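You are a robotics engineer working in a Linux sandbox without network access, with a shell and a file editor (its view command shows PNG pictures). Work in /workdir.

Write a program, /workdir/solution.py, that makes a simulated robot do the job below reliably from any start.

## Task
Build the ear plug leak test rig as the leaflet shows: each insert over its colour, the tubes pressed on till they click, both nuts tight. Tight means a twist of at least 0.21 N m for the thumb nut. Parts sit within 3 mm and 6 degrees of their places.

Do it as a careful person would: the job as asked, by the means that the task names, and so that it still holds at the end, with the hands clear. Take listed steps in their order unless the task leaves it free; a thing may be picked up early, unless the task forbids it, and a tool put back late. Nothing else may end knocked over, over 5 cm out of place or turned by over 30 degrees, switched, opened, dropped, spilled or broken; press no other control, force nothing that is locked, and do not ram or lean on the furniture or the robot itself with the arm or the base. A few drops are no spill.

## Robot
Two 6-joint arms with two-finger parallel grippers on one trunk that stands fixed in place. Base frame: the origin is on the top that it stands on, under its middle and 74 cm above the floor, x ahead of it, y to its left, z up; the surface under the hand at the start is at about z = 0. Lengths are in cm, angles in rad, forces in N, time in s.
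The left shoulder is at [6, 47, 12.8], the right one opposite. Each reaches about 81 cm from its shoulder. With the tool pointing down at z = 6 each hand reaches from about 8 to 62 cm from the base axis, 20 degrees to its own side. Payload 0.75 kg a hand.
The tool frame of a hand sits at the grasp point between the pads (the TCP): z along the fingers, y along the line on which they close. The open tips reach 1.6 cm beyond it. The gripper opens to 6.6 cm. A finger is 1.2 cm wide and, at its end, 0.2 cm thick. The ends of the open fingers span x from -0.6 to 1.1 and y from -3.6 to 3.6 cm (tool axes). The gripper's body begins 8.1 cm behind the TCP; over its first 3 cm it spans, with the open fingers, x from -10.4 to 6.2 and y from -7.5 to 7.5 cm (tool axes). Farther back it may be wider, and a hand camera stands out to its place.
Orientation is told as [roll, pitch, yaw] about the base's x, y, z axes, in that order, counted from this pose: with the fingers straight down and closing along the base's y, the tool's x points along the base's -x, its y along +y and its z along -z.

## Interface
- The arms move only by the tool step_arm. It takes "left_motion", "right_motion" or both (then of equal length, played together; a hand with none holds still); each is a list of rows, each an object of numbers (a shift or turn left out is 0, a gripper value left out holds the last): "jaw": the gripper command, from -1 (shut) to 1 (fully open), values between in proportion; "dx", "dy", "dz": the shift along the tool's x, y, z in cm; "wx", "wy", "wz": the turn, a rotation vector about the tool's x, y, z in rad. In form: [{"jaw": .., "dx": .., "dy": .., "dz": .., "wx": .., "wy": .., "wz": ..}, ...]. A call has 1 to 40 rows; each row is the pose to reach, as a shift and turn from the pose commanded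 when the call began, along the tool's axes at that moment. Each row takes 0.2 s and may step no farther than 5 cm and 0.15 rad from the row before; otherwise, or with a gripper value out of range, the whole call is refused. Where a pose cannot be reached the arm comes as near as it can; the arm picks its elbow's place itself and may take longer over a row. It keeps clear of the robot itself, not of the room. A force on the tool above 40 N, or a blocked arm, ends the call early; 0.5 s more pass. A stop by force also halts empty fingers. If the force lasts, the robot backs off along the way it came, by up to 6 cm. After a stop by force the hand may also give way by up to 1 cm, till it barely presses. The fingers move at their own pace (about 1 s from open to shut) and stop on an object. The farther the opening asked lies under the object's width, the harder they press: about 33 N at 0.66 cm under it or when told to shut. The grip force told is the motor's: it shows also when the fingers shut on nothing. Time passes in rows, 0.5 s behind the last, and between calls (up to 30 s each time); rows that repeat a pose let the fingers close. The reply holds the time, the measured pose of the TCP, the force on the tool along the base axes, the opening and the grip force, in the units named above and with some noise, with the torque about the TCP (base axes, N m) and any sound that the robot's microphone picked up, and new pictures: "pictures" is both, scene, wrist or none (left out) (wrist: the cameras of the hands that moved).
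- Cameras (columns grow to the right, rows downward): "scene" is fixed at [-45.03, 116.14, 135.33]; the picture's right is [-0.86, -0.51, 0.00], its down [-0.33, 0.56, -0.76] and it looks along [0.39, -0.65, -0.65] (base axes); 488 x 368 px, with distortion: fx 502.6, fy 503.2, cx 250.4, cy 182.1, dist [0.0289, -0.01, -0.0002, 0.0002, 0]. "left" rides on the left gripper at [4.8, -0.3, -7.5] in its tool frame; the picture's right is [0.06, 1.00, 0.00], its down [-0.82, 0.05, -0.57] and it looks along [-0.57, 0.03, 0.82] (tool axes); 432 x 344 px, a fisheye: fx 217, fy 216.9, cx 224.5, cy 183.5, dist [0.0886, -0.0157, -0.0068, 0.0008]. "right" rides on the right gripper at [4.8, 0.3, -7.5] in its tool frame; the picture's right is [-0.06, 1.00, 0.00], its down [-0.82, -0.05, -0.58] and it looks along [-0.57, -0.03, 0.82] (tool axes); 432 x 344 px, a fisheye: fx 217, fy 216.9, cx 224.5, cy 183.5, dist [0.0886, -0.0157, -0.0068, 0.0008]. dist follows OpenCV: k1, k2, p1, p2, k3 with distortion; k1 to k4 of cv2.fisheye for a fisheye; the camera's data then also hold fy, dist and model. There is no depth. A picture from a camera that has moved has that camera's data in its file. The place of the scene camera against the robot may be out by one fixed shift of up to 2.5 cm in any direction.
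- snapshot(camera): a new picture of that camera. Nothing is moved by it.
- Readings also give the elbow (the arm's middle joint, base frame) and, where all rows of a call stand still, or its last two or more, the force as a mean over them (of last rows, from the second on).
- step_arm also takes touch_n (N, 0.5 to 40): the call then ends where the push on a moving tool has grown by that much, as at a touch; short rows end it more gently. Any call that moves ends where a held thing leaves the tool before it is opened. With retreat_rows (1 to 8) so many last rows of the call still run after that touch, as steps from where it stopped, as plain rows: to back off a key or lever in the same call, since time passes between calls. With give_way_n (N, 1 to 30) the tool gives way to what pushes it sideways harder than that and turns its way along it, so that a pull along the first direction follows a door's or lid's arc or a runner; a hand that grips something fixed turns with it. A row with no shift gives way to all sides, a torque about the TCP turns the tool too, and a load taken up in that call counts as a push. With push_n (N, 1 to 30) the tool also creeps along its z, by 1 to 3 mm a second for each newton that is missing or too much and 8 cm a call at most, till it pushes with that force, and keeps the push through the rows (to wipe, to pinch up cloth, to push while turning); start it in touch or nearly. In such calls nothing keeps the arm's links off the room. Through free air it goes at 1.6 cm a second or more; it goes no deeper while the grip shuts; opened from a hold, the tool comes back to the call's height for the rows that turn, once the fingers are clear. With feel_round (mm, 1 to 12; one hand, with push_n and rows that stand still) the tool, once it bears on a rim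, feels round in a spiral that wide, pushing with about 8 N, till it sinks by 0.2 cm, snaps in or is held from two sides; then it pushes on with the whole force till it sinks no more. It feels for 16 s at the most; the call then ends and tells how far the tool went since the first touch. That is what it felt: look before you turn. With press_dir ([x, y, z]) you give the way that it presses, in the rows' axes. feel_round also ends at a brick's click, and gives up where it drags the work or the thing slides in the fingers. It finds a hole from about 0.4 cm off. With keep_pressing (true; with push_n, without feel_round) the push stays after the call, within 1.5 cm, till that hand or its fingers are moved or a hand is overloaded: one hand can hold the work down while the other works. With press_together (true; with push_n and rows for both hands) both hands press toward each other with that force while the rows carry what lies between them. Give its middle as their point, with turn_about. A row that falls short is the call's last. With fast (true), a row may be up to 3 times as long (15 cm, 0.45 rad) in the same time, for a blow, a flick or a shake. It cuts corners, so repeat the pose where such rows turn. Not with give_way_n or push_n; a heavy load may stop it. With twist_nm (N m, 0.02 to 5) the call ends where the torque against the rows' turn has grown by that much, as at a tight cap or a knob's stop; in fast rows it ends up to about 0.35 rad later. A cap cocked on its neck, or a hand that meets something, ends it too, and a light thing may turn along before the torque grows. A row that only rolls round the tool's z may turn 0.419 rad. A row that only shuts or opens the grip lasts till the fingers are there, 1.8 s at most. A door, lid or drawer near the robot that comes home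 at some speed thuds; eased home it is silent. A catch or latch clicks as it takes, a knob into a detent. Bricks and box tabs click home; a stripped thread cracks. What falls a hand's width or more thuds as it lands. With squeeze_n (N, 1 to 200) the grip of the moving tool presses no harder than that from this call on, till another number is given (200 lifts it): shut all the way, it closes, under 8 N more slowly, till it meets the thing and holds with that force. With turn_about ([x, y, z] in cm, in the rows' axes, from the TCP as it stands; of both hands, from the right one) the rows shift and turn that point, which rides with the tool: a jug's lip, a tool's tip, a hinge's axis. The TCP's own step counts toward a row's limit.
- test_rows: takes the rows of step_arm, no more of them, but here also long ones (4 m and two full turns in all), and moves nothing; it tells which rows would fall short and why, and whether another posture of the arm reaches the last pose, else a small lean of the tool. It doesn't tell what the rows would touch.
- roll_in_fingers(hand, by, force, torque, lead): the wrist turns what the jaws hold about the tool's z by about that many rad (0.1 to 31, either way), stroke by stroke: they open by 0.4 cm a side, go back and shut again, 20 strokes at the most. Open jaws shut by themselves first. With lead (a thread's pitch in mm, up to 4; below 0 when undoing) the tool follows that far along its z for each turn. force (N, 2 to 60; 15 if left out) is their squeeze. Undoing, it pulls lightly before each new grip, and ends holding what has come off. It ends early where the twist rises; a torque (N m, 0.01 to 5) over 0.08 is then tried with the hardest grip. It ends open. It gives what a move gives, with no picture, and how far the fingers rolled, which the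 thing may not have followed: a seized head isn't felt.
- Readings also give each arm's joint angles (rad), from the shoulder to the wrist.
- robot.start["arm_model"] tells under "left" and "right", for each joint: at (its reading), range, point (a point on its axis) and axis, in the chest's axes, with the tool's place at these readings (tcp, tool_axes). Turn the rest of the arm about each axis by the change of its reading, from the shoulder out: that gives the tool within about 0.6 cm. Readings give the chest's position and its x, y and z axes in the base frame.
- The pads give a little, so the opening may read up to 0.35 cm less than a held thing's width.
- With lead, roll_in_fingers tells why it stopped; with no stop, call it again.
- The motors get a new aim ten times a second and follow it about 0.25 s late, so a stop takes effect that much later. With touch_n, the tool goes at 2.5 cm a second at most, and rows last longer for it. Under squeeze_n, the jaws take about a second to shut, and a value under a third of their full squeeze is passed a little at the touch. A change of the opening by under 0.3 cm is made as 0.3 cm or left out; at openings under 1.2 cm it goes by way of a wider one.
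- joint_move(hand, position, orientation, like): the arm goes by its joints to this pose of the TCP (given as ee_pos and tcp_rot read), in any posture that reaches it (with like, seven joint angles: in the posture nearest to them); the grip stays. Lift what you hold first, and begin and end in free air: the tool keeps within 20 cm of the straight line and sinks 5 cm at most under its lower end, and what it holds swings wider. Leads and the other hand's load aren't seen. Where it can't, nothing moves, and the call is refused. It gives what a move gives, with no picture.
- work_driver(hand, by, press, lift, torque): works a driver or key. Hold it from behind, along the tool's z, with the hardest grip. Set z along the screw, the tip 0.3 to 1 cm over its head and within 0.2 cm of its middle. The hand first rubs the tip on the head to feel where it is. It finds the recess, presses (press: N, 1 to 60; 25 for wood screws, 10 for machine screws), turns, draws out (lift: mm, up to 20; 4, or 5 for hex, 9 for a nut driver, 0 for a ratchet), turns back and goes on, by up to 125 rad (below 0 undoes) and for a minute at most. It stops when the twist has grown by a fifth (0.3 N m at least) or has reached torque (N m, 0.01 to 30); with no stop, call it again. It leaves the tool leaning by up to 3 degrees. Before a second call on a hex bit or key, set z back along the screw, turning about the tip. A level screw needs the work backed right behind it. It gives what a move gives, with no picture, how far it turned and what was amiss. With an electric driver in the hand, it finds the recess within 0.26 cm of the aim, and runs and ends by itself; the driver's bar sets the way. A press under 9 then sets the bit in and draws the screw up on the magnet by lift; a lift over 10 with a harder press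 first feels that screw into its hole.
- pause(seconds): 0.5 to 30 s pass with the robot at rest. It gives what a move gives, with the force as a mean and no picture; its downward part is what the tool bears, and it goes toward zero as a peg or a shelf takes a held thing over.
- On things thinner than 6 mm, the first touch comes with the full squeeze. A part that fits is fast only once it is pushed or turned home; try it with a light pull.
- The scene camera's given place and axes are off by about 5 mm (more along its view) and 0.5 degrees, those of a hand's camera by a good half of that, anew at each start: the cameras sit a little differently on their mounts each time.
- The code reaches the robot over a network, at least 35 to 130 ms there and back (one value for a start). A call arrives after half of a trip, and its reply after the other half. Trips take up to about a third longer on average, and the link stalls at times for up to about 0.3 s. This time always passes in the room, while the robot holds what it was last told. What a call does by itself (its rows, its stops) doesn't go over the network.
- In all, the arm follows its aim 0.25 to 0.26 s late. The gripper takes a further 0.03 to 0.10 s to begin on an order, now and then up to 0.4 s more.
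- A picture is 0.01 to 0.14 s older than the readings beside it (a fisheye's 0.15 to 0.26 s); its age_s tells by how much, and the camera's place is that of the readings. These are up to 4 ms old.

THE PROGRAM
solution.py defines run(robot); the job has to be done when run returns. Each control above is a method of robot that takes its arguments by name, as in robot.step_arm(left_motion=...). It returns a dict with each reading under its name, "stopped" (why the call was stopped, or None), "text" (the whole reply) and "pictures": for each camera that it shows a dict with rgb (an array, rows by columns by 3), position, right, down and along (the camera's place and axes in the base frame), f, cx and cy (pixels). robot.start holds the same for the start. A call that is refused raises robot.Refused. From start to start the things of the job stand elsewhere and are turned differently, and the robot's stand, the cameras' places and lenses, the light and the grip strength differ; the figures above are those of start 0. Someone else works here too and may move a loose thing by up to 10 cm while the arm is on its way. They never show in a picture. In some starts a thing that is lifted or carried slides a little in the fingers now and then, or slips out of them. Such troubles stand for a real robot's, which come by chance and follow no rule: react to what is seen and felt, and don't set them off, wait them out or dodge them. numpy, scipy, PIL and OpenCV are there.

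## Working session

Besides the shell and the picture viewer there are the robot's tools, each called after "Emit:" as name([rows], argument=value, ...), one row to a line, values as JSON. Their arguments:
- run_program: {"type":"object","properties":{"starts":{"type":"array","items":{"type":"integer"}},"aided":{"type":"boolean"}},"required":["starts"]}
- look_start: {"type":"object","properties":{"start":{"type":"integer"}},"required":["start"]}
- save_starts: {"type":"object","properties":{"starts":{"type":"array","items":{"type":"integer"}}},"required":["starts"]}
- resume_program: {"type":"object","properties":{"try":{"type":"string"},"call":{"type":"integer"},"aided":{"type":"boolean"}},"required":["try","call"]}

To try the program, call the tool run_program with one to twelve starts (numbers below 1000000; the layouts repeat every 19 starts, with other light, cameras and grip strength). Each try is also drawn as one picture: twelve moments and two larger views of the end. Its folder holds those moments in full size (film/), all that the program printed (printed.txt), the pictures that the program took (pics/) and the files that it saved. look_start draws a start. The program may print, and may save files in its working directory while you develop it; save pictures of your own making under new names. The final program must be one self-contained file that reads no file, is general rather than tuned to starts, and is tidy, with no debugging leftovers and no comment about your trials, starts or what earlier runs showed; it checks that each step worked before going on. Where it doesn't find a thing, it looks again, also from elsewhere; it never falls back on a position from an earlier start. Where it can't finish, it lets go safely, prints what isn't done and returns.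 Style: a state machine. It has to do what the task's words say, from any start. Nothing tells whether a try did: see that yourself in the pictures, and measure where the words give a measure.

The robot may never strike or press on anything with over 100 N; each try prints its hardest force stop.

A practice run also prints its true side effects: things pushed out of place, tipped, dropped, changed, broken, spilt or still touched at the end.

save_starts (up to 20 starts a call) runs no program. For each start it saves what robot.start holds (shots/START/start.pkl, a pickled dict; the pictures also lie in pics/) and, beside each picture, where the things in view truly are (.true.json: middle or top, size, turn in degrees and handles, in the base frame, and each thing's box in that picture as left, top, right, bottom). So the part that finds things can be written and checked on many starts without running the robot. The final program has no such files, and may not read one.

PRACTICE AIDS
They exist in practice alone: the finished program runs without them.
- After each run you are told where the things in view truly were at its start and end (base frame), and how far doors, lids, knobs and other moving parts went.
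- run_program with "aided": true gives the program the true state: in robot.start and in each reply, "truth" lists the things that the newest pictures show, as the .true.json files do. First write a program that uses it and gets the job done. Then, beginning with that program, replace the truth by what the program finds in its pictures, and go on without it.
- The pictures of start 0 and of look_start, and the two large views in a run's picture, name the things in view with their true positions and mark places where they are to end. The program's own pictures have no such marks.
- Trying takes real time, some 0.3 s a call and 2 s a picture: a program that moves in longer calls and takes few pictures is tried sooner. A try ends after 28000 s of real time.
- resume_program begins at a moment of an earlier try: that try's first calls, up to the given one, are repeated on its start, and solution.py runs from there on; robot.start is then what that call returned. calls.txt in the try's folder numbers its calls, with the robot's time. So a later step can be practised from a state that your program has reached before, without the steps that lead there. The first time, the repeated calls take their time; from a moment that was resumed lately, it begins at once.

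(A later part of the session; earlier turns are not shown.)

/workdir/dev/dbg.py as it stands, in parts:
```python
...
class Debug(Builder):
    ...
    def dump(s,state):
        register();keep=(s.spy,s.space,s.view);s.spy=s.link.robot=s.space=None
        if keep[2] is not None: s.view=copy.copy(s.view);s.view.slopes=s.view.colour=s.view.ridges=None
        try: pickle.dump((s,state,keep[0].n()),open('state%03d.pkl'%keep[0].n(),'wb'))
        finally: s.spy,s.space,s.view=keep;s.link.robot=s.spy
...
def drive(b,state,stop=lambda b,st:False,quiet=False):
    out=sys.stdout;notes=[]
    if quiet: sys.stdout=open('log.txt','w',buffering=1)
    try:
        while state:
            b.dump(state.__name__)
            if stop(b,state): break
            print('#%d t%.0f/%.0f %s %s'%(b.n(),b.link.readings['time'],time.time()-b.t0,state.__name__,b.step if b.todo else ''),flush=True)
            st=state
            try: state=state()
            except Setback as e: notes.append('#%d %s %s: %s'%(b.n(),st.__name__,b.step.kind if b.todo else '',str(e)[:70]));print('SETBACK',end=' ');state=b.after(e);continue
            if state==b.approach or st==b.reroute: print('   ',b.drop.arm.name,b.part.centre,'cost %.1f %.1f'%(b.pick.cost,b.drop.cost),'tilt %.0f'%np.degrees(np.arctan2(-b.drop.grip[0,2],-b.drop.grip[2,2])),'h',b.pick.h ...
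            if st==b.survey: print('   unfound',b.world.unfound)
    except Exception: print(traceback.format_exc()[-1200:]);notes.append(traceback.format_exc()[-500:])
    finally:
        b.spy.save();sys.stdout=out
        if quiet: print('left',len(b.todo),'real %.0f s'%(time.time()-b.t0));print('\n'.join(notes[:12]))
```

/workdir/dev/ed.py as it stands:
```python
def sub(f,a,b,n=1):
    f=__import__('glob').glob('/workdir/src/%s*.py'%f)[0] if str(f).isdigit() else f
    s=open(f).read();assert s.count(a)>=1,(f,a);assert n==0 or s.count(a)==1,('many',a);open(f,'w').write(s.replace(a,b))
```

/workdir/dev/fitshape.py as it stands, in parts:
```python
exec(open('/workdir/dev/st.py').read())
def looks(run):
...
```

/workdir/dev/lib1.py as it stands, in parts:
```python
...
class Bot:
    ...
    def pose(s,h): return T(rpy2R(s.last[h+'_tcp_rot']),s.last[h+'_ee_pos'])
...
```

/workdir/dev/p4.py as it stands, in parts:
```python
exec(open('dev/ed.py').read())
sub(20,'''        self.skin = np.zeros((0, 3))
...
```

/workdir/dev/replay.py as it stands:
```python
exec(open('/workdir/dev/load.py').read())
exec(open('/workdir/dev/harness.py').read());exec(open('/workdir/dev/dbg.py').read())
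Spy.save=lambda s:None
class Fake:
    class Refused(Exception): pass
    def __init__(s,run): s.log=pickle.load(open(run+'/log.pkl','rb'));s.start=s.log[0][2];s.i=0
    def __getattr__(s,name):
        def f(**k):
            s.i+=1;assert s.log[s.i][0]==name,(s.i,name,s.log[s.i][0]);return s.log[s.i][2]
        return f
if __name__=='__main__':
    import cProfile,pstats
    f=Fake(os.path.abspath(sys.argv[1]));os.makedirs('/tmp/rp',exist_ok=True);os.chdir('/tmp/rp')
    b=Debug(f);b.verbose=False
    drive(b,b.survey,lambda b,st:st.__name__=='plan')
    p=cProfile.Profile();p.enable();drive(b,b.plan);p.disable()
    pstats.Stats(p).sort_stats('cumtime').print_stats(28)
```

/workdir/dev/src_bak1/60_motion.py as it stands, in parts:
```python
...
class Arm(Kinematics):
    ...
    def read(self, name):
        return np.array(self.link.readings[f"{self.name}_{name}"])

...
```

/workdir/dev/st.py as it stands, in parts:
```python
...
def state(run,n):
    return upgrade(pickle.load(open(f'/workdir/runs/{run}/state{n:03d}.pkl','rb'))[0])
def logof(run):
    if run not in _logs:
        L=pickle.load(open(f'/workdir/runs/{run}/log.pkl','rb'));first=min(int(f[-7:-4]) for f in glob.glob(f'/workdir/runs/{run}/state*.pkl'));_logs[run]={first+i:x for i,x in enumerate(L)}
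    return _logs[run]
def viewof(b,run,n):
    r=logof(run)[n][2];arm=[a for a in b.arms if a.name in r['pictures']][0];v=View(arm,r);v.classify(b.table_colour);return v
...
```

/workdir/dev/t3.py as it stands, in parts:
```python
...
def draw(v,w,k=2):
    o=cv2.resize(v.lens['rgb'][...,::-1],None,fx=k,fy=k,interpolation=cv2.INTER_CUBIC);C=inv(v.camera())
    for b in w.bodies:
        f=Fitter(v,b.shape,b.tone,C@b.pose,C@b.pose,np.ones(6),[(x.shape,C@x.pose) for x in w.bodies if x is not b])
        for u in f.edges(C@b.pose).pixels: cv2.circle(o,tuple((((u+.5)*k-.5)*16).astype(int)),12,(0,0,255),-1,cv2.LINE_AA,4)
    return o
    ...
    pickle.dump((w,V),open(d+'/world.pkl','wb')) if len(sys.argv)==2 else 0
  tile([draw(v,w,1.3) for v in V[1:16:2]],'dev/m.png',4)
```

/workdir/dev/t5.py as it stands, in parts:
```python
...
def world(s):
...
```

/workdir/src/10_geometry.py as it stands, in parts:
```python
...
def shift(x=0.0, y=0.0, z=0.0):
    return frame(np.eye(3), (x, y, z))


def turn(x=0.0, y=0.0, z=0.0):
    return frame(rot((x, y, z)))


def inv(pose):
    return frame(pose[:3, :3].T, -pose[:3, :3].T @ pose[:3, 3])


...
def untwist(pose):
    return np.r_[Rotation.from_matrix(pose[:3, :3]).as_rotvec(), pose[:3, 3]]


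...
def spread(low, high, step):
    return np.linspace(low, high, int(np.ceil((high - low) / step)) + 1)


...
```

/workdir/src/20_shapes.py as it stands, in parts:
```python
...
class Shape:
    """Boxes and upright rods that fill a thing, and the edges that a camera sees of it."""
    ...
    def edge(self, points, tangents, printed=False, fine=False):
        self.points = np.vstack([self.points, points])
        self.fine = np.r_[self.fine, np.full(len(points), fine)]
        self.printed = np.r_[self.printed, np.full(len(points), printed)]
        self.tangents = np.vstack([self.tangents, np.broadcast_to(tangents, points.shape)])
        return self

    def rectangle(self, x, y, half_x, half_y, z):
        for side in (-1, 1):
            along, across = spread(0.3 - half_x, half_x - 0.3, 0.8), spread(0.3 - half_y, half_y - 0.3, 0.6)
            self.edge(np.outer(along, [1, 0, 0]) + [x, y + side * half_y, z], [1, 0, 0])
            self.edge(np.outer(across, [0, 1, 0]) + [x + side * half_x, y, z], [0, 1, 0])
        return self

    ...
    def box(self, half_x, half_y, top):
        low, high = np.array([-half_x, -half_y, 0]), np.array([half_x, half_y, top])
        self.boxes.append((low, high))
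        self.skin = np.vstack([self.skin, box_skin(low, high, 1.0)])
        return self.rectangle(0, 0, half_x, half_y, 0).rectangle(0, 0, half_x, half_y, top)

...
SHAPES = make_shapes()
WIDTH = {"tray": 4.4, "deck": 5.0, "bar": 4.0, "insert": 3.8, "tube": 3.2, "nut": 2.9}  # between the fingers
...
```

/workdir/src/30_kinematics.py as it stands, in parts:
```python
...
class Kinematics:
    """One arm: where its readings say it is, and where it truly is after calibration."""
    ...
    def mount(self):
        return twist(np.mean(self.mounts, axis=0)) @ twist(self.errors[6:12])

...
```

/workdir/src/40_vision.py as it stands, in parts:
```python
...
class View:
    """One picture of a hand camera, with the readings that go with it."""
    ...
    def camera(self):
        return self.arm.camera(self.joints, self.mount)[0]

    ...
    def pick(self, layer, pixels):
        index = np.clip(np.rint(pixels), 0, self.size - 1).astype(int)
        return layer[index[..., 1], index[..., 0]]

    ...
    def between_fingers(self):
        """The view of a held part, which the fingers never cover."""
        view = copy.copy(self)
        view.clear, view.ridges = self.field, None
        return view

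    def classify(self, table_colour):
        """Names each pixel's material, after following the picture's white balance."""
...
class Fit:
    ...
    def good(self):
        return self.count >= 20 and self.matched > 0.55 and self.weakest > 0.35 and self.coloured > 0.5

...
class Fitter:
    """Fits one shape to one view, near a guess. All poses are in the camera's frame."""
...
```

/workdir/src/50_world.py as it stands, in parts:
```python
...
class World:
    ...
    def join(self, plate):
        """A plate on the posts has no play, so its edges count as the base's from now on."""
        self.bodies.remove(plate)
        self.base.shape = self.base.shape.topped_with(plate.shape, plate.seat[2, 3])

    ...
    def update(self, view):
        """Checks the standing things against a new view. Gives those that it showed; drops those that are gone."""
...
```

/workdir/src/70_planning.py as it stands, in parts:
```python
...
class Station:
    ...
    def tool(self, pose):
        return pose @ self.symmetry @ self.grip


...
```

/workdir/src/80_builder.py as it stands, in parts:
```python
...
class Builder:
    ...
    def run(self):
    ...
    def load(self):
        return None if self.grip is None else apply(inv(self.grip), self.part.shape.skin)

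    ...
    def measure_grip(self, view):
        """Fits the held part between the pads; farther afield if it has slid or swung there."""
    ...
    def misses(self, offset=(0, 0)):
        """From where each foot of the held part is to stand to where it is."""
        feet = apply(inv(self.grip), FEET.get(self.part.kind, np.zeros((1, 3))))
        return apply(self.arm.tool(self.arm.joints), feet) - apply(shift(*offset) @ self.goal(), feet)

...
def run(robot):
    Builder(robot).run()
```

```bash
cd /workdir && cat runs/045_start23/log.txt | cut -c1-170 | head -330
```

```text
#0 t0/0 survey fit the tray at x = 0.0
   unfound []
#38 t115/107 plan fit the tray at x = 0.0
    left [13.76 -0.52  1.3 ] cost 0.7 1.5 tilt -14 h 5.5 10.4 
#38 t115/108 approach fit the tray at x = 0.0
   #41 look btti base d 0.4 0.2 -0.0
#41 t148/124 grasp fit the tray at x = 0.0
   #49 look b grip d [-0.3 -0.2 -0.3 -0.8 -0.6  0.7]
#49 t168/137 carry fit the tray at x = 0.0
   #51 look bti
   #53 look ltti miss [[-1.12, -0.42, 10.25], [-0.78, -0.41, 10.26]] Fz -0.4
#53 t180/147 seat fit the tray at x = 0.0
   #64 look bi grip d [ 0.1 -1.   0.2 -0.6 -0.1  0.7] miss [[-0.88, 1.38, 0.25], [-0.04, 1.43, 0.49]] Fz -0.4
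   #74 look bi grip d [-0.  -0.9  0.   0.4  0.  -0. ] miss [[0.54, -1.45, 0.19], [0.71, -1.41, 0.47]] Fz 0.2
   #84 look bi miss [[1.27, -1.16, 0.62], [1.27, -1.16, 0.6]] Fz 1.5
   #90 look bi miss [[0.47, 0.58, 0.19], [0.7, 0.59, 0.09]] Fz 3.3
#91 t224/189 release fit the tray at x = 0.0
   #94 look blttii
#94 t232/195 plan fit the tray at x = 0.0
#94 t232/195 check fit the tray at x = 0.0
#94 t232/196 advance fit the tray at x = 0.0
#94 t232/196 plan fit the deck at x = 0.0
    left [27.33 19.53  0.5 ] cost 0.8 1.6 tilt -14 h 5.5 15.9 
#94 t232/197 approach fit the deck at x = 0.0
   #97 look bldt
#97 t243/203 grasp fit the deck at x = 0.0
   #105 look blt grip d [ 0.1 -0.1  0.1  0.1  0.6  0.9]
#105 t262/216 carry fit the deck at x = 0.0
   #107 look b
   #109 look ltti miss [[0.64, 0.55, 15.71], [1.62, 0.59, 15.53]] Fz 1.0
#109 t275/230 seat fit the deck at x = 0.0
   #115 look ltti miss [[0.08, 0.27, 13.19], [0.48, 0.29, 13.24]] Fz -1.4
   #121 look ltti miss [[0.32, -0.11, 10.67], [-0.04, -0.12, 10.72]] Fz -2.0
#132 t334/284 tow fit the deck at x = 0.0
#132 t334/284 release fit the deck at x = 0.0
   #135 look bltii
#135 t344/291 plan fit the deck at x = 0.0
#135 t344/291 check fit the deck at x = 0.0
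#135 t344/292 advance fit the deck at x = 0.0
#135 t344/292 plan fit the blue insert at x = -5.2
    right [ 14.7  -32.12   2.33] cost 1.4 2.9 tilt -25 h 5.5 3.5 
#135 t344/293 approach fit the blue insert at x = -5.2
   #140 look ii
#140 t366/307 grasp fit the blue insert at x = -5.2
   #148 look ti grip d [ 0.1  1.1  0.1 -1.2  0.3  0.5]
#148 t386/319 carry fit the blue insert at x = -5.2
   #150 look bti
   #152 look bltin miss [[-0.19, -0.27, 3.22]] Fz -1.1
#152 t400/333 seat fit the blue insert at x = -5.2
   #159 look bltin miss [[0.42, -0.01, 0.47]] Fz -0.2
#160 t411/343 release fit the blue insert at x = -5.2
   #163 look bltin
#163 t418/348 plan fit the blue insert at x = -5.2
#163 t418/348 check fit the blue insert at x = -5.2
#163 t418/348 advance fit the blue insert at x = -5.2
#163 t418/348 plan fit the orange insert at x = 0.0
    right [ 19.1  -19.54   2.33] cost 0.5 2.9 tilt -0 h 5.5 3.5 
#163 t418/350 approach fit the orange insert at x = 0.0
   #166 look bbtti
#166 t428/358 grasp fit the orange insert at x = 0.0
   #174 look bbtt
#174 t449/372 carry fit the orange insert at x = 0.0
   #176 look bn
   #178 look bltin miss [[1.23, 1.35, 3.41]] Fz -0.3
#178 t461/384 seat fit the orange insert at x = 0.0
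   #186 look bti miss [[0.52, 0.48, 0.59]] Fz -1.9
#187 t473/398 release fit the orange insert at x = 0.0
   #190 look bltin
#190 t480/403 plan fit the orange insert at x = 0.0
#190 t480/403 check fit the orange insert at x = 0.0
#190 t480/404 advance fit the orange insert at x = 0.0
#190 t480/404 plan fit the green insert at x = 5.2
    right [40.27 -3.76  2.33] cost 0.7 2.8 tilt -0 h 5.5 5.0 
#190 t480/405 approach fit the green insert at x = 5.2
   #193 look bti
#193 t490/412 grasp fit the green insert at x = 5.2
   #201 look bt grip d [-0.1  0.3 -0.1  0.2 -0.2 -0.8]
#201 t510/426 carry fit the green insert at x = 5.2
   #204 look bltn grip d [ 0.9 -0.3  0.  -0.1  0.4  0.5]
   #206 look bbt miss [[-0.64, 0.3, 5.04]] Fz -0.1
#206 t528/440 seat fit the green insert at x = 5.2
   #213 look bbtt miss [[0.06, -0.82, 0.5]] Fz -1.6
#214 t540/451 release fit the green insert at x = 5.2
   #217 look blbtt
#217 t546/456 plan fit the green insert at x = 5.2
#217 t546/456 check fit the green insert at x = 5.2
#217 t546/457 advance fit the green insert at x = 5.2
#217 t546/457 plan fit the tube at x = -5.2
    right [ 33.64 -32.88   1.55] cost 1.0 1.0 tilt 45 h 5.5 3.4 
#217 t546/462 approach fit the tube at x = -5.2
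   #221 look lbt
#221 t568/473 grasp fit the tube at x = -5.2
   #229 look lb
#229 t587/485 carry fit the tube at x = -5.2
   #232 look btn UNSEEN
   #234 look bnn grip d [-0.8  0.2 -0.  -0.1 -1.2  0.6] miss [[-1.04, -2.19, 3.32]] Fz -0.5
#234 t606/502 seat fit the tube at x = -5.2
   #246 look bn miss [[0.32, -0.42, 0.28]] Fz -2.0
#247 t622/521 release fit the tube at x = -5.2
   #250 look bnn
#250 t628/526 plan fit the tube at x = -5.2
#250 t628/526 check fit the tube at x = -5.2
#250 t628/526 press fit the tube at x = -5.2
   #253 look blt
   #267 step_arm  heard: snap
   push 27 [-0.5 -0.3 -1.8] [ 0.1  0.3 24.1] 2.61
#274 t674/569 advance fit the tube at x = -5.2
#274 t674/569 plan fit the tube at x = 0.0
    right [  4.68 -16.73   1.55] cost 1.0 1.9 tilt 45 h 5.5 4.9 
#274 t674/572 approach fit the tube at x = 0.0
   #278 look tn
#278 t694/584 grasp fit the tube at x = 0.0
   #286 look n grip d [-0.5 -0.2 -0.   0.1 -1.3  0.1]
#286 t714/599 carry fit the tube at x = 0.0
   #289 look bn
   #291 look bn grip d [ 1.   0.4  0.  -0.2  1.1  0.2] miss [[-0.78, 2.75, 4.82]] Fz 0.4
#291 t731/615 seat fit the tube at x = 0.0
   #300 look bn grip d [-0.2 -2.9 -0.   3.6 -0.  -0. ] miss [[2.77, -1.95, 0.49]] Fz -3.3
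#301 t747/642 release fit the tube at x = 0.0
   #304 look bn
#304 t754/648 plan fit the tube at x = 0.0
#304 t754/648 check fit the tube at x = 0.0
   #307 look bltn
#307 t764/656 press fit the tube at x = 0.0
   #309 look blt
   #323 step_arm  heard: snap
   push 27 [-0.1  0.1 -2.9] [ 1.5 -0.3 25.5] 2.58
#330 t802/693 advance fit the tube at x = 0.0
#330 t802/693 plan fit the tube at x = 5.2
    left [40.01  7.7   1.55] cost 1.1 0.6 tilt -90 h 5.5 5.5 [17.17 17.17]
#330 t802/696 approach fit the tube at x = 5.2
   #334 look bt
#334 t821/708 grasp fit the tube at x = 5.2
   #342 look b grip d [ 0.4  0.6 -0.1 -1.8  0.1 -1.2]
#342 t842/724 carry fit the tube at x = 5.2
   #344 look bnn miss [[0.52, -0.49, 5.54]] Fz -0.5
#344 t849/733 seat fit the tube at x = 5.2
#350 t863/749 release fit the tube at x = 5.2
   #353 look bnnt
#353 t869/755 plan fit the tube at x = 5.2
    right [19.95 19.92  1.55] cost 1.5 1.4 tilt 45 h 5.5 3.4 
#353 t869/756 approach fit the tube at x = 5.2
   #357 look nt
#357 t891/770 grasp fit the tube at x = 5.2
   #365 look n
#365 t912/787 carry fit the tube at x = 5.2
   #367 look blb UNSEEN
   #369 look bln grip d [-1.   0.8 -0.1 -0.9 -1.4 -0.2] miss [[-1.24, -0.82, 3.33]] Fz -1.6
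#369 t933/809 seat fit the tube at x = 5.2
   #376 look bln grip d [ 1.5  0.4  0.1 -0.3  2.1  0.3] miss [[1.4, -0.93, 0.44]] Fz 0.4
#377 t945/828 release fit the tube at x = 5.2
   #380 look bln
#380 t951/834 plan fit the tube at x = 5.2
#380 t951/834 check fit the tube at x = 5.2
#380 t951/834 press fit the tube at x = 5.2
   #383 look bl
   #398 step_arm  heard: snap
   push 30 [-0.1 -0.5 -3.1] [-2.9 -3.6 23.1] 2.54
#405 t995/875 advance fit the tube at x = 5.2
#405 t995/875 plan fit the bar at x = 0.0
    right [ 21.53 -37.35   0.6 ] cost 0.9 1.4 tilt 30 h 5.5 5.699999999999999 
#405 t995/877 approach fit the bar at x = 0.0
   #408 look b
#408 t1006/883 grasp fit the bar at x = 0.0
   #416 look 
#416 t1025/895 carry fit the bar at x = 0.0
   #419 look b
   #421 look ln miss [[-0.45, 0.47, 5.39], [0.12, 0.5, 5.5]] Fz 1.1
#421 t1044/912 seat fit the bar at x = 0.0
   #432 look ln miss [[-0.02, -0.03, 2.65], [0.23, -0.02, 2.72]] Fz -1.5
   #438 look ln miss [[0.05, -0.82, 0.44], [0.31, -0.81, 0.43]] Fz -2.6
#439 t1082/958 release fit the bar at x = 0.0
   #442 look bl
#442 t1088/964 plan fit the bar at x = 0.0
#442 t1088/964 check fit the bar at x = 0.0
#442 t1088/964 advance fit the bar at x = 0.0
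#442 t1088/964 plan fit the nut at x = -9.8
    left [10.37 13.55  0.83] cost 0.5 0.9 tilt -0 h 5.5 2.25 
#442 t1088/968 approach fit the nut at x = -9.8
   #446 look bn
#446 t1109/980 grasp fit the nut at x = -9.8
   #454 look 
#454 t1129/994 carry fit the nut at x = -9.8
   #456 look bl miss [[1.06, 1.61, 2.22]] Fz 0.1
   #458 look bl miss [[-0.15, -1.59, 2.14]] Fz -1.3
#458 t1140/1006 seat fit the nut at x = -9.8
   #469 look bl miss [[0.28, 0.18, 0.79]] Fz -3.5
#470 t1154/1027 release fit the nut at x = -9.8
   #473 look bl
#473 t1161/1031 plan fit the nut at x = -9.8
#473 t1161/1031 check fit the nut at x = -9.8
#473 t1161/1032 run_down fit the nut at x = -9.8
   #477 look bl
0.02    #488 look bl
0.00    #495 look bl
0.03    #501 look bl
0.00    #507 look bl
0.02    #513 look bl
0.04    #520 look bl
0.02 #525 t1276/1152 advance fit the nut at x = -9.8
#525 t1276/1152 plan fit the nut at x = 9.8
    left [14.64 30.43  0.83] cost 1.7 1.8 tilt -34 h 5.5 2.25 
#525 t1276/1153 approach fit the nut at x = 9.8
   #528 look n
#528 t1286/1159 grasp fit the nut at x = 9.8
   #536 look  grip d [-0.  -0.   0.   0.8  1.1 -0.6]
#536 t1306/1170 carry fit the nut at x = 9.8
   #538 look b
   #540 look l miss [[-1.2, -0.97, 1.8]] Fz 1.5
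#540 t1321/1182 seat fit the nut at x = 9.8
   #548 look l grip d [ 0.1  0.1  0.  -1.  -0.   0.5] miss [[-0.12, 1.11, 0.72]] Fz -5.9
#549 t1333/1198 release fit the nut at x = 9.8
   #552 look l
#552 t1339/1202 plan fit the nut at x = 9.8
#552 t1339/1202 check fit the nut at x = 9.8
   #555 look bl
#555 t1347/1207 run_down fit the nut at x = 9.8
   #560 look b
0.03    #569 look b
0.03    #579 look b
0.04    #585 look b
0.03    #592 look b
0.05    #601 look b
0.05    #608 look b
0.05 #613 t1474/1327 advance fit the nut at x = 9.8
#613 t1474/1327 plan tighten the nut at x = 9.8
#613 t1474/1327 tighten tighten the nut at x = 9.8
   #618 look b base d -1.3 -1.0 -0.7
0.01 0.03 0.02 0.00 0.06 0.05 0.05 0.03 0.05 0.02 0.08 0.06 0.05 0.06 0.06 0.05 0.06 0.01 0.07 0.00 0.04 0.05 0.03 0.03 0.02 0.02 0.07 0.04 -0.01 0.05 0.08 0.06 0.06 0.09
#671 t1554/1460 plan tighten the nut at x = -9.8
#671 t1554/1460 tighten tighten the nut at x = -9.8
   #676 look bl base d 0.4 0.3 0.1
0.04 0.04 0.04 0.04 0.07 0.06 0.06 0.03 0.04 0.05 0.03 0.05 0.02 0.08 0.04 0.04 0.03 0.04 0.04 0.07 0.05 0.07 0.07 0.01 0.06 0.05 0.06 0.02 0.05 0.06 0.08 0.09 0.11 0.07 
#763 t1673/1706 plan tighten the nut at x = 9.8
#763 t1673/1706 tighten tighten the nut at x = 9.8
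   #769 look b base d -0.3 0.3 0.0
0.45 0.47 #778 t1713/1736 advance tighten the nut at x = 9.8
#778 t1713/1736 plan 
#778 t1713/1736 finish 
```

```bash
cd /workdir && cat > dev/q.py <<'E'
exec(open('/workdir/dev/fitshape.py').read())
def make(hy,t,dx,dt,dz):
    s=Shape().box(7.8,hy,2.6).rectangle(0,0,7.8-t,hy-t,2.6)
    for x in(-dx-dt,-dx+dt,dx-dt,dx+dt): s.edge(np.outer(spread(-1.6,1.6,0.6),[0,1,0])+[x,0,dz],[0,1,0])
    s.boxes=[(np.array([-7.8,-hy,0]),np.array([7.8,hy,dz])),(np.array([-7.8,hy-t,0]),np.array([7.8,hy,2.6])),(np.array([-7.8,-hy,0]),np.array([7.8,t-hy,2.6]))]
    return s
ims=[]
for name,sh in(('old',SHAPES['tray']),('new',make(2.16,0.24,2.56,0.14,2.48)),('alt',make(2.2,0.26,2.63,0.17,2.35))):
  print(name)
  for run,n0,n in(('045_start20',85,84),('045_start22',62,61),('045_start23',91,90),('045_start26',93,92)):
    b=state(run,n0);b.part.shape=sh;v=viewof(b,run,n);b.link.readings.update(logof(run)[n][2]);b.measure_grip(v);b.measure_grip(v)
    print(run,(b.misses()*10).round(1).tolist(),'tilt %.0f'%np.degrees(np.arctan2(-b.grip[0,2],-b.grip[2,2])),np.degrees(np.arctan2(b.world.base.pose[1,0],b.world.base.pose[0,0])).round())
    if name=='new' and run[-2:] in('23','20'): ims.append(draw(v.between_fingers(),[(sh,v.loads[0][1])],k=2))
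cv2.imwrite('dev/m.png',np.hstack(ims))
E
python dev/q.py; cat shots/0/pics/*scene.true.json | python -c "
import json,sys
for t in json.load(sys.stdin): print({k:v for k,v in t.items() if k!='box'})" 2>&1 | cut -c1-250
```

```text
old
045_start20 [[1.6, 0.2, 1.8], [1.5, 0.2, 2.2]] tilt -12 -90.0
045_start22 [[-0.1, -0.8, 0.6], [-0.4, -0.8, 1.5]] tilt -13 -85.0
045_start23 [[0.5, 0.5, 1.9], [0.7, 0.6, 0.9]] tilt -13 -88.0
045_start26 [[1.5, 1.0, 1.6], [1.4, 1.0, 1.5]] tilt -14 -90.0
new
045_start20 [[0.4, -1.4, 6.1], [1.7, -1.4, 2.6]] tilt -13 -90.0
045_start22 [[-0.3, -0.8, 1.9], [-0.6, -0.8, 2.0]] tilt -13 -85.0
045_start23 [[0.9, -0.4, 1.4], [0.5, -0.4, 2.3]] tilt -12 -88.0
045_start26 [[2.0, -0.2, 0.7], [1.3, -0.1, 3.0]] tilt -13 -90.0
alt
045_start20 [[0.5, 0.8, 4.9], [1.7, 0.7, 1.7]] tilt -13 -90.0
045_start22 [[-0.3, 0.2, 0.7], [-0.6, 0.2, 1.4]] tilt -13 -85.0
045_start23 [[0.9, 0.7, 0.3], [0.5, 0.7, 1.3]] tilt -12 -88.0
045_start26 [[2.0, 0.8, -0.3], [1.3, 0.8, 2.1]] tilt -13 -90.0
Traceback (most recent call last):
  File "<string>", line 3, in <module>
    for t in json.load(sys.stdin): print({k:v for k,v in t.items() if k!='box'})
                                                         ^^^^^^^
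AttributeError: 'str' object has no attribute 'items'
```

View /workdir/dev/m.png

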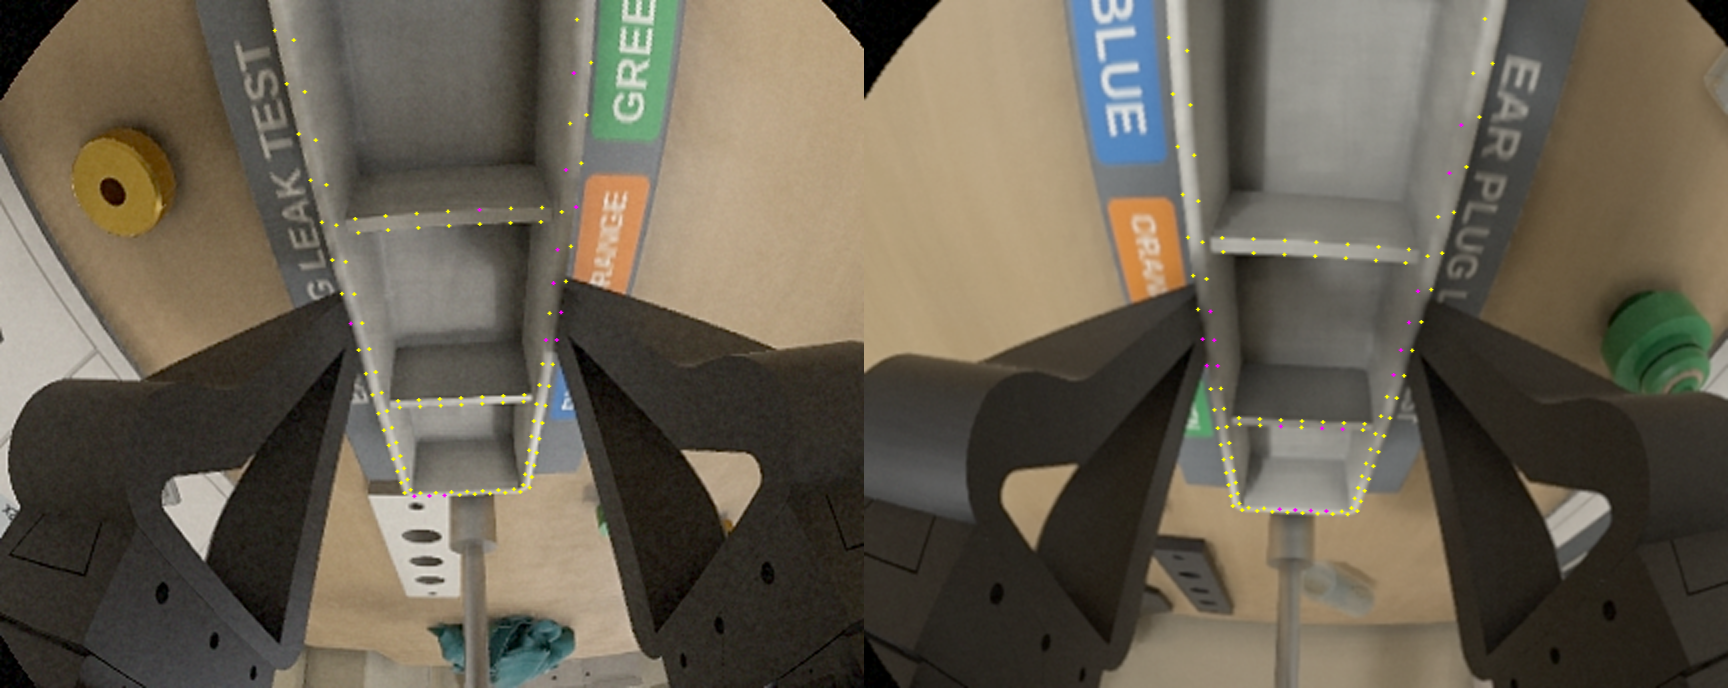

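```bash
cd /workdir && cp -r src src_bak_ctx4 && cat > dev/q.py <<'E'
exec(open('/workdir/dev/st.py').read())
def sequences(run):
    L=logof(run);S=sorted(int(f[-7:-4]) for f in glob.glob(f'/workdir/runs/{run}/state*.pkl'))
    lines=open(f'/workdir/runs/{run}/log.txt').read().split('\n')
    for l in lines:
        w=l.split()
        if len(w)>2 and w[2]=='grasp':
            s=int(w[0][1:]);b=state(run,s)
            n=next(n for n in L if n>s and L[n][0]=='step_arm' and list(L[n][1].values())[0][0].get('jaw')==-1)
            b.link.readings.update(L[n][2]);g=inv(b.part.pose@b.pick.symmetry)@b.arm.tool(b.arm.joints);looks=[]
            for m in range(n+1,max(L)):
                r=L[m][2]
                if abs(r[b.arm.name+'_gripper_width']-WIDTH[b.part.kind]+.15)>.45: break
                if r.get('pictures'): looks.append((max(x for x in S if x<m),m))
            yield b.part.kind,g,looks[:9]
if __name__=='__main__':
  out=[]
  for run in sys.argv[1:]:
    for kind,g,looks in sequences(run):
        V=[]
        for s,m in looks:
            b=state(run,s);v=viewof(b,run,m);C=inv(v.camera())
            V.append((m,v,[(x.shape,C@x.pose) for x in b.world.bodies if x is not b.part]))
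        out.append((run,kind,b.part.tone,g,V))
  pickle.dump(out,open('/tmp/held.pkl','wb'))
E
python dev/q.py 045_start20 045_start22 045_start23 045_start26; ls -la /tmp/held.pkl
cat > dev/q3.py <<'E'
exec(open('/workdir/dev/st.py').read())
D=pickle.load(open('/tmp/held.pkl','rb'))
def make(hy,t,dx,dt,dz):
    s=Shape().box(7.8,hy,2.6).rectangle(0,0,7.8-t,hy-t,2.6)
    for x in(-dx-dt,-dx+dt,dx-dt,dx+dt): s.edge(np.outer(spread(-1.6,1.6,0.6),[0,1,0])+[x,0,dz],[0,1,0])
    s.boxes=[(np.array([-7.8,-hy,0]),np.array([7.8,hy,dz]))]
    return s
for run,kind,tone,g,V in D:
  if kind not in sys.argv[1:]: continue
  for sh in ([SHAPES[kind]] if kind!='tray' else [SHAPES[kind],make(2.17,0.24,2.57,0.14,2.45)]):
    held=inv(g);c=shift(held[0,3],0,held[2,3])@turn(y=np.arctan2(held[0,2],held[2,2]));o=[]
    for m,v,bl in V:
        C=inv(v.arm.mount());s=''
        for sl,d in((0.02,0.04),(0.1,0.3)):
            f=Fitter(v.between_fingers(),sh,tone,C@c,C@shift(z=1.),(0.01,sl,0.01,d,0.05,d),bl).run()
            e=untwist(shift(z=-1)@v.arm.mount()@f.pose@inv(c)@shift(z=1))
            s+='%.1f°%+.1f%+.1f m%d/%d%s '%(e[1]*57.3,e[3]*10,e[5]*10,f.matched*100,f.weakest*100,'' if f.good() else '!')
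        o.append(s)
    print(run[-2:],kind,'%.0f'%np.degrees(np.arctan2(-g[0,2],-g[2,2])),'| '.join(o[:6]))
E
python dev/q3.py tray tube
```

```text
-rw-r--r-- 1 agent agent 1859928995 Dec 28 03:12 /tmp/held.pklbash:  6544 Killed                     python dev/q.py 045_start20 045_start22 045_start23 045_start26
Traceback (most recent call last):
  File "/workdir/dev/q3.py", line 2, in <module>
    D=pickle.load(open('/tmp/held.pkl','rb'))
EOFError: Ran out of input
```

```bash
cd /workdir && rm /tmp/held.pkl; free -m; df -h /workdir | tail -1; du -sh runs; python - <<'E'
exec(open('dev/ed.py').read())
sub('dev/q.py',"V.append((m,v,[(x.shape,C@x.pose) for x in b.world.bodies if x is not b.part]))","k=Kinematics(v.arm.name);k.errors=v.arm.errors;k.mounts=v.arm.mounts;k.mount_doubt=8\n            V.append((m,(k,logof(run)[m][2],b.table_colour),[(x.shape,C@x.pose) for x in b.world.bodies if x is not b.part]))")
sub('dev/q.py',"        out.append((run,kind,b.part.tone,g,V))","        out.append((run,kind,b.part.tone,g,V))\n    _logs.clear()")
sub('dev/q3.py',"for m,v,bl in V:\n","for m,(k,r,tc),bl in V:\n        v=View(k,r);v.classify(tc)\n")
E
python dev/q.py 045_start20 045_start22 045_start23 045_start26; ls -la /tmp/held.pkl;python dev/q3.py tray tube
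```

```text
               total        used        free      shared  buff/cache   available
Mem:            3984         368        3632          13         206        3616
Swap:              0           0           0
/dev/vda        252G  4.8G   77G   6% /
3.2G	runs
-rw-r--r-- 1 agent agent 143027167 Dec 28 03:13 /tmp/held.pkl
20 tray -14 -0.1°+1.2-0.4 m60/56 0.3°+4.1-1.5 m61/50 | -0.3°+1.1-0.3 m66/60 -0.6°+3.5-0.2 m71/65 | -0.3°+1.0+0.0 m56/46 -1.4°+3.0+0.4 m68/51 | -0.5°+1.1-0.4 m53/46! -2.0°+2.9+0.6 m68/56 | -1.5°+0.8+0.2 m55/49 -2.3°+3.2+0.1 m72/61 | -1.1°+1.1-0.2 m53/50! -0.8°+1.5-0.9 m60/60 
20 tray -14 -0.0°+0.5-0.7 m78/57 0.2°+0.7-1.2 m80/57 | 0.0°+0.5-0.9 m73/61 0.2°+0.7-1.3 m75/63 | 0.2°+0.5-0.8 m73/55 0.4°+0.7-1.2 m76/59 | -0.2°+0.5-0.9 m78/63 -0.2°+0.6-1.1 m79/65 | 0.3°+0.7-0.1 m74/74 -1.0°+3.4-2.1 m88/75 | 0.3°+0.7+0.0 m69/68 -1.0°+3.4-2.1 m87/75 
20 tube -58 -0.1°+0.4-0.1 m86/80 -0.1°+0.4-0.2 m86/84 | -0.3°+0.4-0.4 m90/84 -0.5°+0.5-0.7 m90/82 | -0.2°+0.4-0.3 m82/71 -0.3°+0.4-0.5 m80/68 | 0.1°+0.5-0.6 m84/75 -0.2°+0.6-0.9 m85/75 | 1.6°+0.6-0.4 m79/71 1.6°+0.6-0.6 m77/59 
20 tube -58 0.0°-0.4-0.8 m94/89 -0.2°-0.4-0.9 m93/87 | 0.9°-0.1-0.6 m88/84 0.9°-0.1-0.7 m88/84 | 0.5°-0.3-0.6 m86/84 0.5°-0.3-0.6 m86/84 | 0.1°-0.4-0.7 m92/87 -0.1°-0.4-0.8 m92/87 
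20 tube -58 0.2°+0.8-0.1 m81/68 0.2°+0.9-0.3 m80/68 | -0.5°+1.3+0.1 m97/93 -0.4°+1.4+0.0 m98/95 | -0.3°+1.4+0.1 m88/78 -0.2°+1.5+0.0 m87/78 | -0.3°+1.3+0.3 m91/87 -0.1°+1.4+0.4 m93/87 
22 tray -14 -0.2°-0.2-0.2 m58/54 -0.0°+2.5-0.8 m66/61 | -0.0°-0.3-0.3 m60/55 -1.8°+0.9+1.6 m72/61 | 0.2°-0.1-0.8 m55/51! -0.5°+2.3-1.1 m63/55 | -0.1°-0.1-0.6 m57/53 0.1°+2.7-1.4 m64/54 
22 tray -14 -0.4°+1.5-1.1 m89/75 -0.2°+1.8-1.5 m89/75 | -0.3°+1.3-1.2 m90/75 -0.2°+1.6-1.6 m89/75 | -0.3°+1.3-1.2 m83/75 -0.3°+1.6-1.6 m83/75 | -0.7°+1.3-1.1 m87/75 -0.7°+1.6-1.5 m88/75 
22 tube -58 -0.4°+0.1-0.4 m97/91 -0.4°+0.1-0.5 m97/91 | -0.7°+0.1-0.6 m86/78 -1.0°+0.2-0.9 m89/84 | -0.9°+0.2-0.9 m84/75 -1.2°+0.2-1.2 m85/75 | -0.6°+0.2-1.1 m77/66 -1.1°+0.3-1.5 m80/66 
22 tube 58 0.2°+0.1-0.8 m73/66 0.2°+0.2-1.0 m71/66 | -0.0°+0.0-0.7 m62/56! 0.1°+0.1-0.9 m64/59! | -0.1°+0.1-1.0 m70/67 -0.1°+0.2-1.1 m69/61 | 0.1°+0.0-0.8 m66/65 0.1°+0.1-1.0 m68/66 
22 tube 79 -0.1°+0.0-1.4 m69/53 -0.0°+0.2-1.6 m68/49 | 0.3°-0.2-1.0 m71/62 0.2°-0.2-1.2 m70/61 
22 tube 33 -0.2°-0.3+0.5 m86/50 -0.8°-0.7+0.6 m86/50 | 0.4°-0.2+0.3 m88/50 3.1°+0.6+1.1 m80/50 | 0.1°-0.3+0.5 m78/50 -0.8°-1.2+0.9 m77/50 | 0.1°-0.2+0.3 m81/50! -0.0°-0.3+0.4 m78/75! | -4.4°+0.5+1.3 m69/37 -0.1°-0.3-0.1 m32/36! | -4.2°+0.5+1.2 m65/37 -10.8°-1.6-0.2 m74/62 
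22 tube 45 0.7°-0.0+0.1 m52/36! 1.0°-0.3+0.4 m49/32! | 1.1°-0.2+0.3 m53/35! 1.1°-0.3+0.4 m53/36! | 0.7°-0.4+0.4 m70/63 -0.8°-0.9-0.0 m65/57 
22 tube -58 -0.2°+0.4-0.2 m94/84 -0.2°+0.4-0.2 m94/84 | -0.5°+0.3-0.2 m87/75 -0.9°+0.4-0.6 m84/73 | -0.4°+0.5-0.5 m82/75 -0.4°+0.6-0.6 m79/70 | -0.3°+0.4-0.2 m85/77 -0.8°+0.5-0.7 m79/65 | -0.5°+0.5-0.5 m78/67 -0.6°+0.5-0.7 m77/64 | -0.5°+0.3-0.1 m85/77 -0.6°+0.3-0.2 m87/80 
23 tray -14 -0.2°+0.5-0.6 m62/50 -0.2°+0.7-0.9 m63/53 | -0.1°+0.6-0.6 m66/57 -0.1°+0.8-0.9 m67/58 | -0.4°+0.5-0.5 m64/57 -0.3°+0.6-0.7 m63/56 | -1.8°+0.6-0.5 m58/50 -1.3°+1.3-1.6 m61/55 | -2.6°+0.5-0.6 m60/53 -2.1°+1.2-1.6 m61/54 | -1.5°+0.6-0.6 m57/45 -0.4°+1.7-2.4 m64/58 
23 tray -14 -0.0°-0.1-1.2 m89/75 -0.2°-0.0-1.5 m88/75 | -0.0°-0.1-1.1 m82/75 -0.1°+0.0-1.4 m82/75 | -0.3°-0.2-1.1 m85/75 -0.3°-0.1-1.3 m82/75 | -1.8°+0.0-1.1 m80/74 -2.0°+0.1-1.4 m81/75 | -2.8°-0.1-1.2 m86/75 -3.0°-0.1-1.5 m81/75 | -1.4°-0.0-1.2 m79/72 -1.7°+0.0-1.5 m81/75 
23 tube 45 -0.1°+0.3+0.0 m60/50 -0.1°+0.3+0.0 m59/50 | -0.5°+0.4-0.3 m82/74! -0.5°+0.5-0.5 m80/69! | 0.1°+0.5-0.2 m69/56 0.1°+0.7-0.4 m69/57 | -0.6°+0.4-0.3 m67/66 -0.7°+0.5-0.5 m68/68 
23 tube 45 -0.2°+0.1+0.0 m64/56 -0.1°+0.2+0.1 m65/56 | -0.3°+0.6-0.2 m69/57 -0.1°+0.6-0.2 m65/50 | -0.1°+0.5-0.3 m62/56 0.3°+0.8-0.6 m64/59 | 0.0°+0.3-0.1 m49/34! 0.1°+0.5-0.4 m51/34! 
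23 tube -90 0.5°+1.1-1.1 m75/60 0.6°+1.3-1.4 m76/61 | 0.6°+1.1-1.0 m68/59 0.8°+1.6-1.7 m71/56 
23 tube 45 -0.3°-0.2-0.3 m70/62 -0.3°-0.2-0.4 m70/65 | -0.0°-0.2-0.4 m84/72! -0.0°-0.1-0.5 m85/74! | 0.5°-0.1-0.1 m71/62 0.5°-0.1-0.2 m70/62 | 0.7°-0.1-0.3 m61/56 -1.0°-0.6-0.9 m59/51 
26 tray -14 0.3°-0.2-0.9 m63/57 0.3°-0.1-1.2 m67/61 | 0.2°-0.2-0.8 m56/50 0.2°-0.1-1.0 m63/57 | 0.1°-0.2-0.7 m57/47 0.1°-0.1-0.9 m57/50 | 0.1°+0.2-0.6 m61/53 0.7°+0.8-1.7 m63/58 | 0.5°+0.5-1.2 m60/55 0.7°+0.9-1.8 m66/63 | -0.5°+0.1-0.7 m60/50 0.3°+0.8-1.7 m62/56 
26 tray -14 0.4°-0.9-1.3 m77/72 0.2°+1.9-2.4 m77/68 | 0.4°-0.9-1.2 m80/63 0.0°+1.8-2.2 m77/59 | 0.4°-0.8-1.1 m77/65 0.1°+1.9-2.2 m79/63 | 0.2°-0.4-1.1 m81/70 -0.1°-0.4-1.5 m81/75 | -0.0°-0.5-1.2 m82/75 -0.3°-0.5-1.5 m81/75 | -0.3°-0.5-1.2 m83/75 -0.5°-0.4-1.5 m82/75 
26 tube 45 0.1°-0.9+0.0 m70/59 0.3°-1.1+0.2 m67/60 | -0.0°-0.9-0.3 m75/57! -0.3°-1.2+0.1 m75/54! | 0.1°-1.1-0.1 m79/69 -0.3°-1.5+0.5 m77/62 | -0.1°-1.1-0.3 m77/69 -0.5°-1.6+0.4 m76/68 
26 tube -33 0.9°-1.1-1.2 m78/77 0.9°-1.1-1.3 m81/78 | 0.9°-1.1-1.2 m78/71 0.7°-1.1-1.2 m76/70 | 0.8°-1.1-1.2 m77/64 0.7°-1.1-1.4 m79/65 | 0.8°-1.1-1.2 m77/67 0.8°-1.1-1.3 m79/65 
26 tube -33 0.6°+0.5-1.2 m69/61 0.4°+0.7-1.7 m71/61 | 0.4°+0.5-1.3 m75/62 0.3°+0.7-1.8 m77/68 | 0.6°+0.6-1.3 m76/68 0.3°+0.8-1.9 m78/68 | -1.5°+2.2+0.3 m75/56 -1.6°+2.4+0.1 m73/53 
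26 tube -33 -0.8°-0.1-0.4 m77/67 -0.9°+0.0-0.7 m78/65 | -0.8°-0.1-0.5 m80/62 -1.0°+0.0-0.7 m81/62 | -0.7°-0.1-0.4 m77/67 -0.8°-0.0-0.6 m76/67 | -0.8°-0.0-0.6 m74/62 -0.9°+0.0-0.8 m74/61 | -0.8°-0.1-0.5 m72/61 -0.8°-0.0-0.6 m73/62 
26 tube -33 0.6°+0.1-0.7 m82/79 0.5°+0.2-1.0 m83/76 | 0.6°+0.1-0.8 m75/67 0.5°+0.2-1.0 m77/70 | 0.6°+0.1-0.8 m78/67 0.6°+0.2-1.0 m77/65 | 0.6°+0.1-0.8 m77/65 0.5°+0.1-1.1 m78/68 
26 tube -33 -0.3°-0.5-1.1 m76/73 -0.6°-0.4-1.4 m77/73 | -0.4°-0.6-0.8 m75/67 -0.5°-0.5-1.1 m75/65 | -0.4°-0.5-0.9 m75/59 -0.6°-0.5-1.1 m77/62 | -0.3°-0.5-0.9 m79/70 -0.5°-0.5-1.1 m79/70 
26 tube -33 0.6°-0.7-0.9 m79/70 0.5°-0.6-1.1 m81/68 | 0.5°-0.6-1.0 m75/62 0.3°-0.5-1.3 m75/62 | 0.5°-0.6-1.0 m75/65 0.4°-0.6-1.2 m76/65 | 0.5°-0.7-0.8 m76/71 0.4°-0.7-0.9 m75/68 
26 tube -33 -0.7°-0.8-0.8 m80/71 -1.0°-0.8-1.1 m81/75 | -0.8°-0.8-0.9 m70/65 -1.0°-0.7-1.2 m75/70 | -0.9°-0.8-0.9 m75/68 -1.0°-0.8-1.1 m75/70 | -1.0°-0.8-1.0 m76/68 -1.2°-0.7-1.2 m77/70 
26 tube -33 0.9°-1.3-1.5 m81/78 0.6°-1.2-1.9 m84/81 | 1.1°-1.3-1.3 m71/68 0.8°-1.2-1.9 m77/71 | 1.1°-1.3-1.4 m68/58 0.5°-1.1-2.1 m77/67 | 0.9°-1.3-1.5 m73/64 0.7°-1.2-1.9 m76/65 
```

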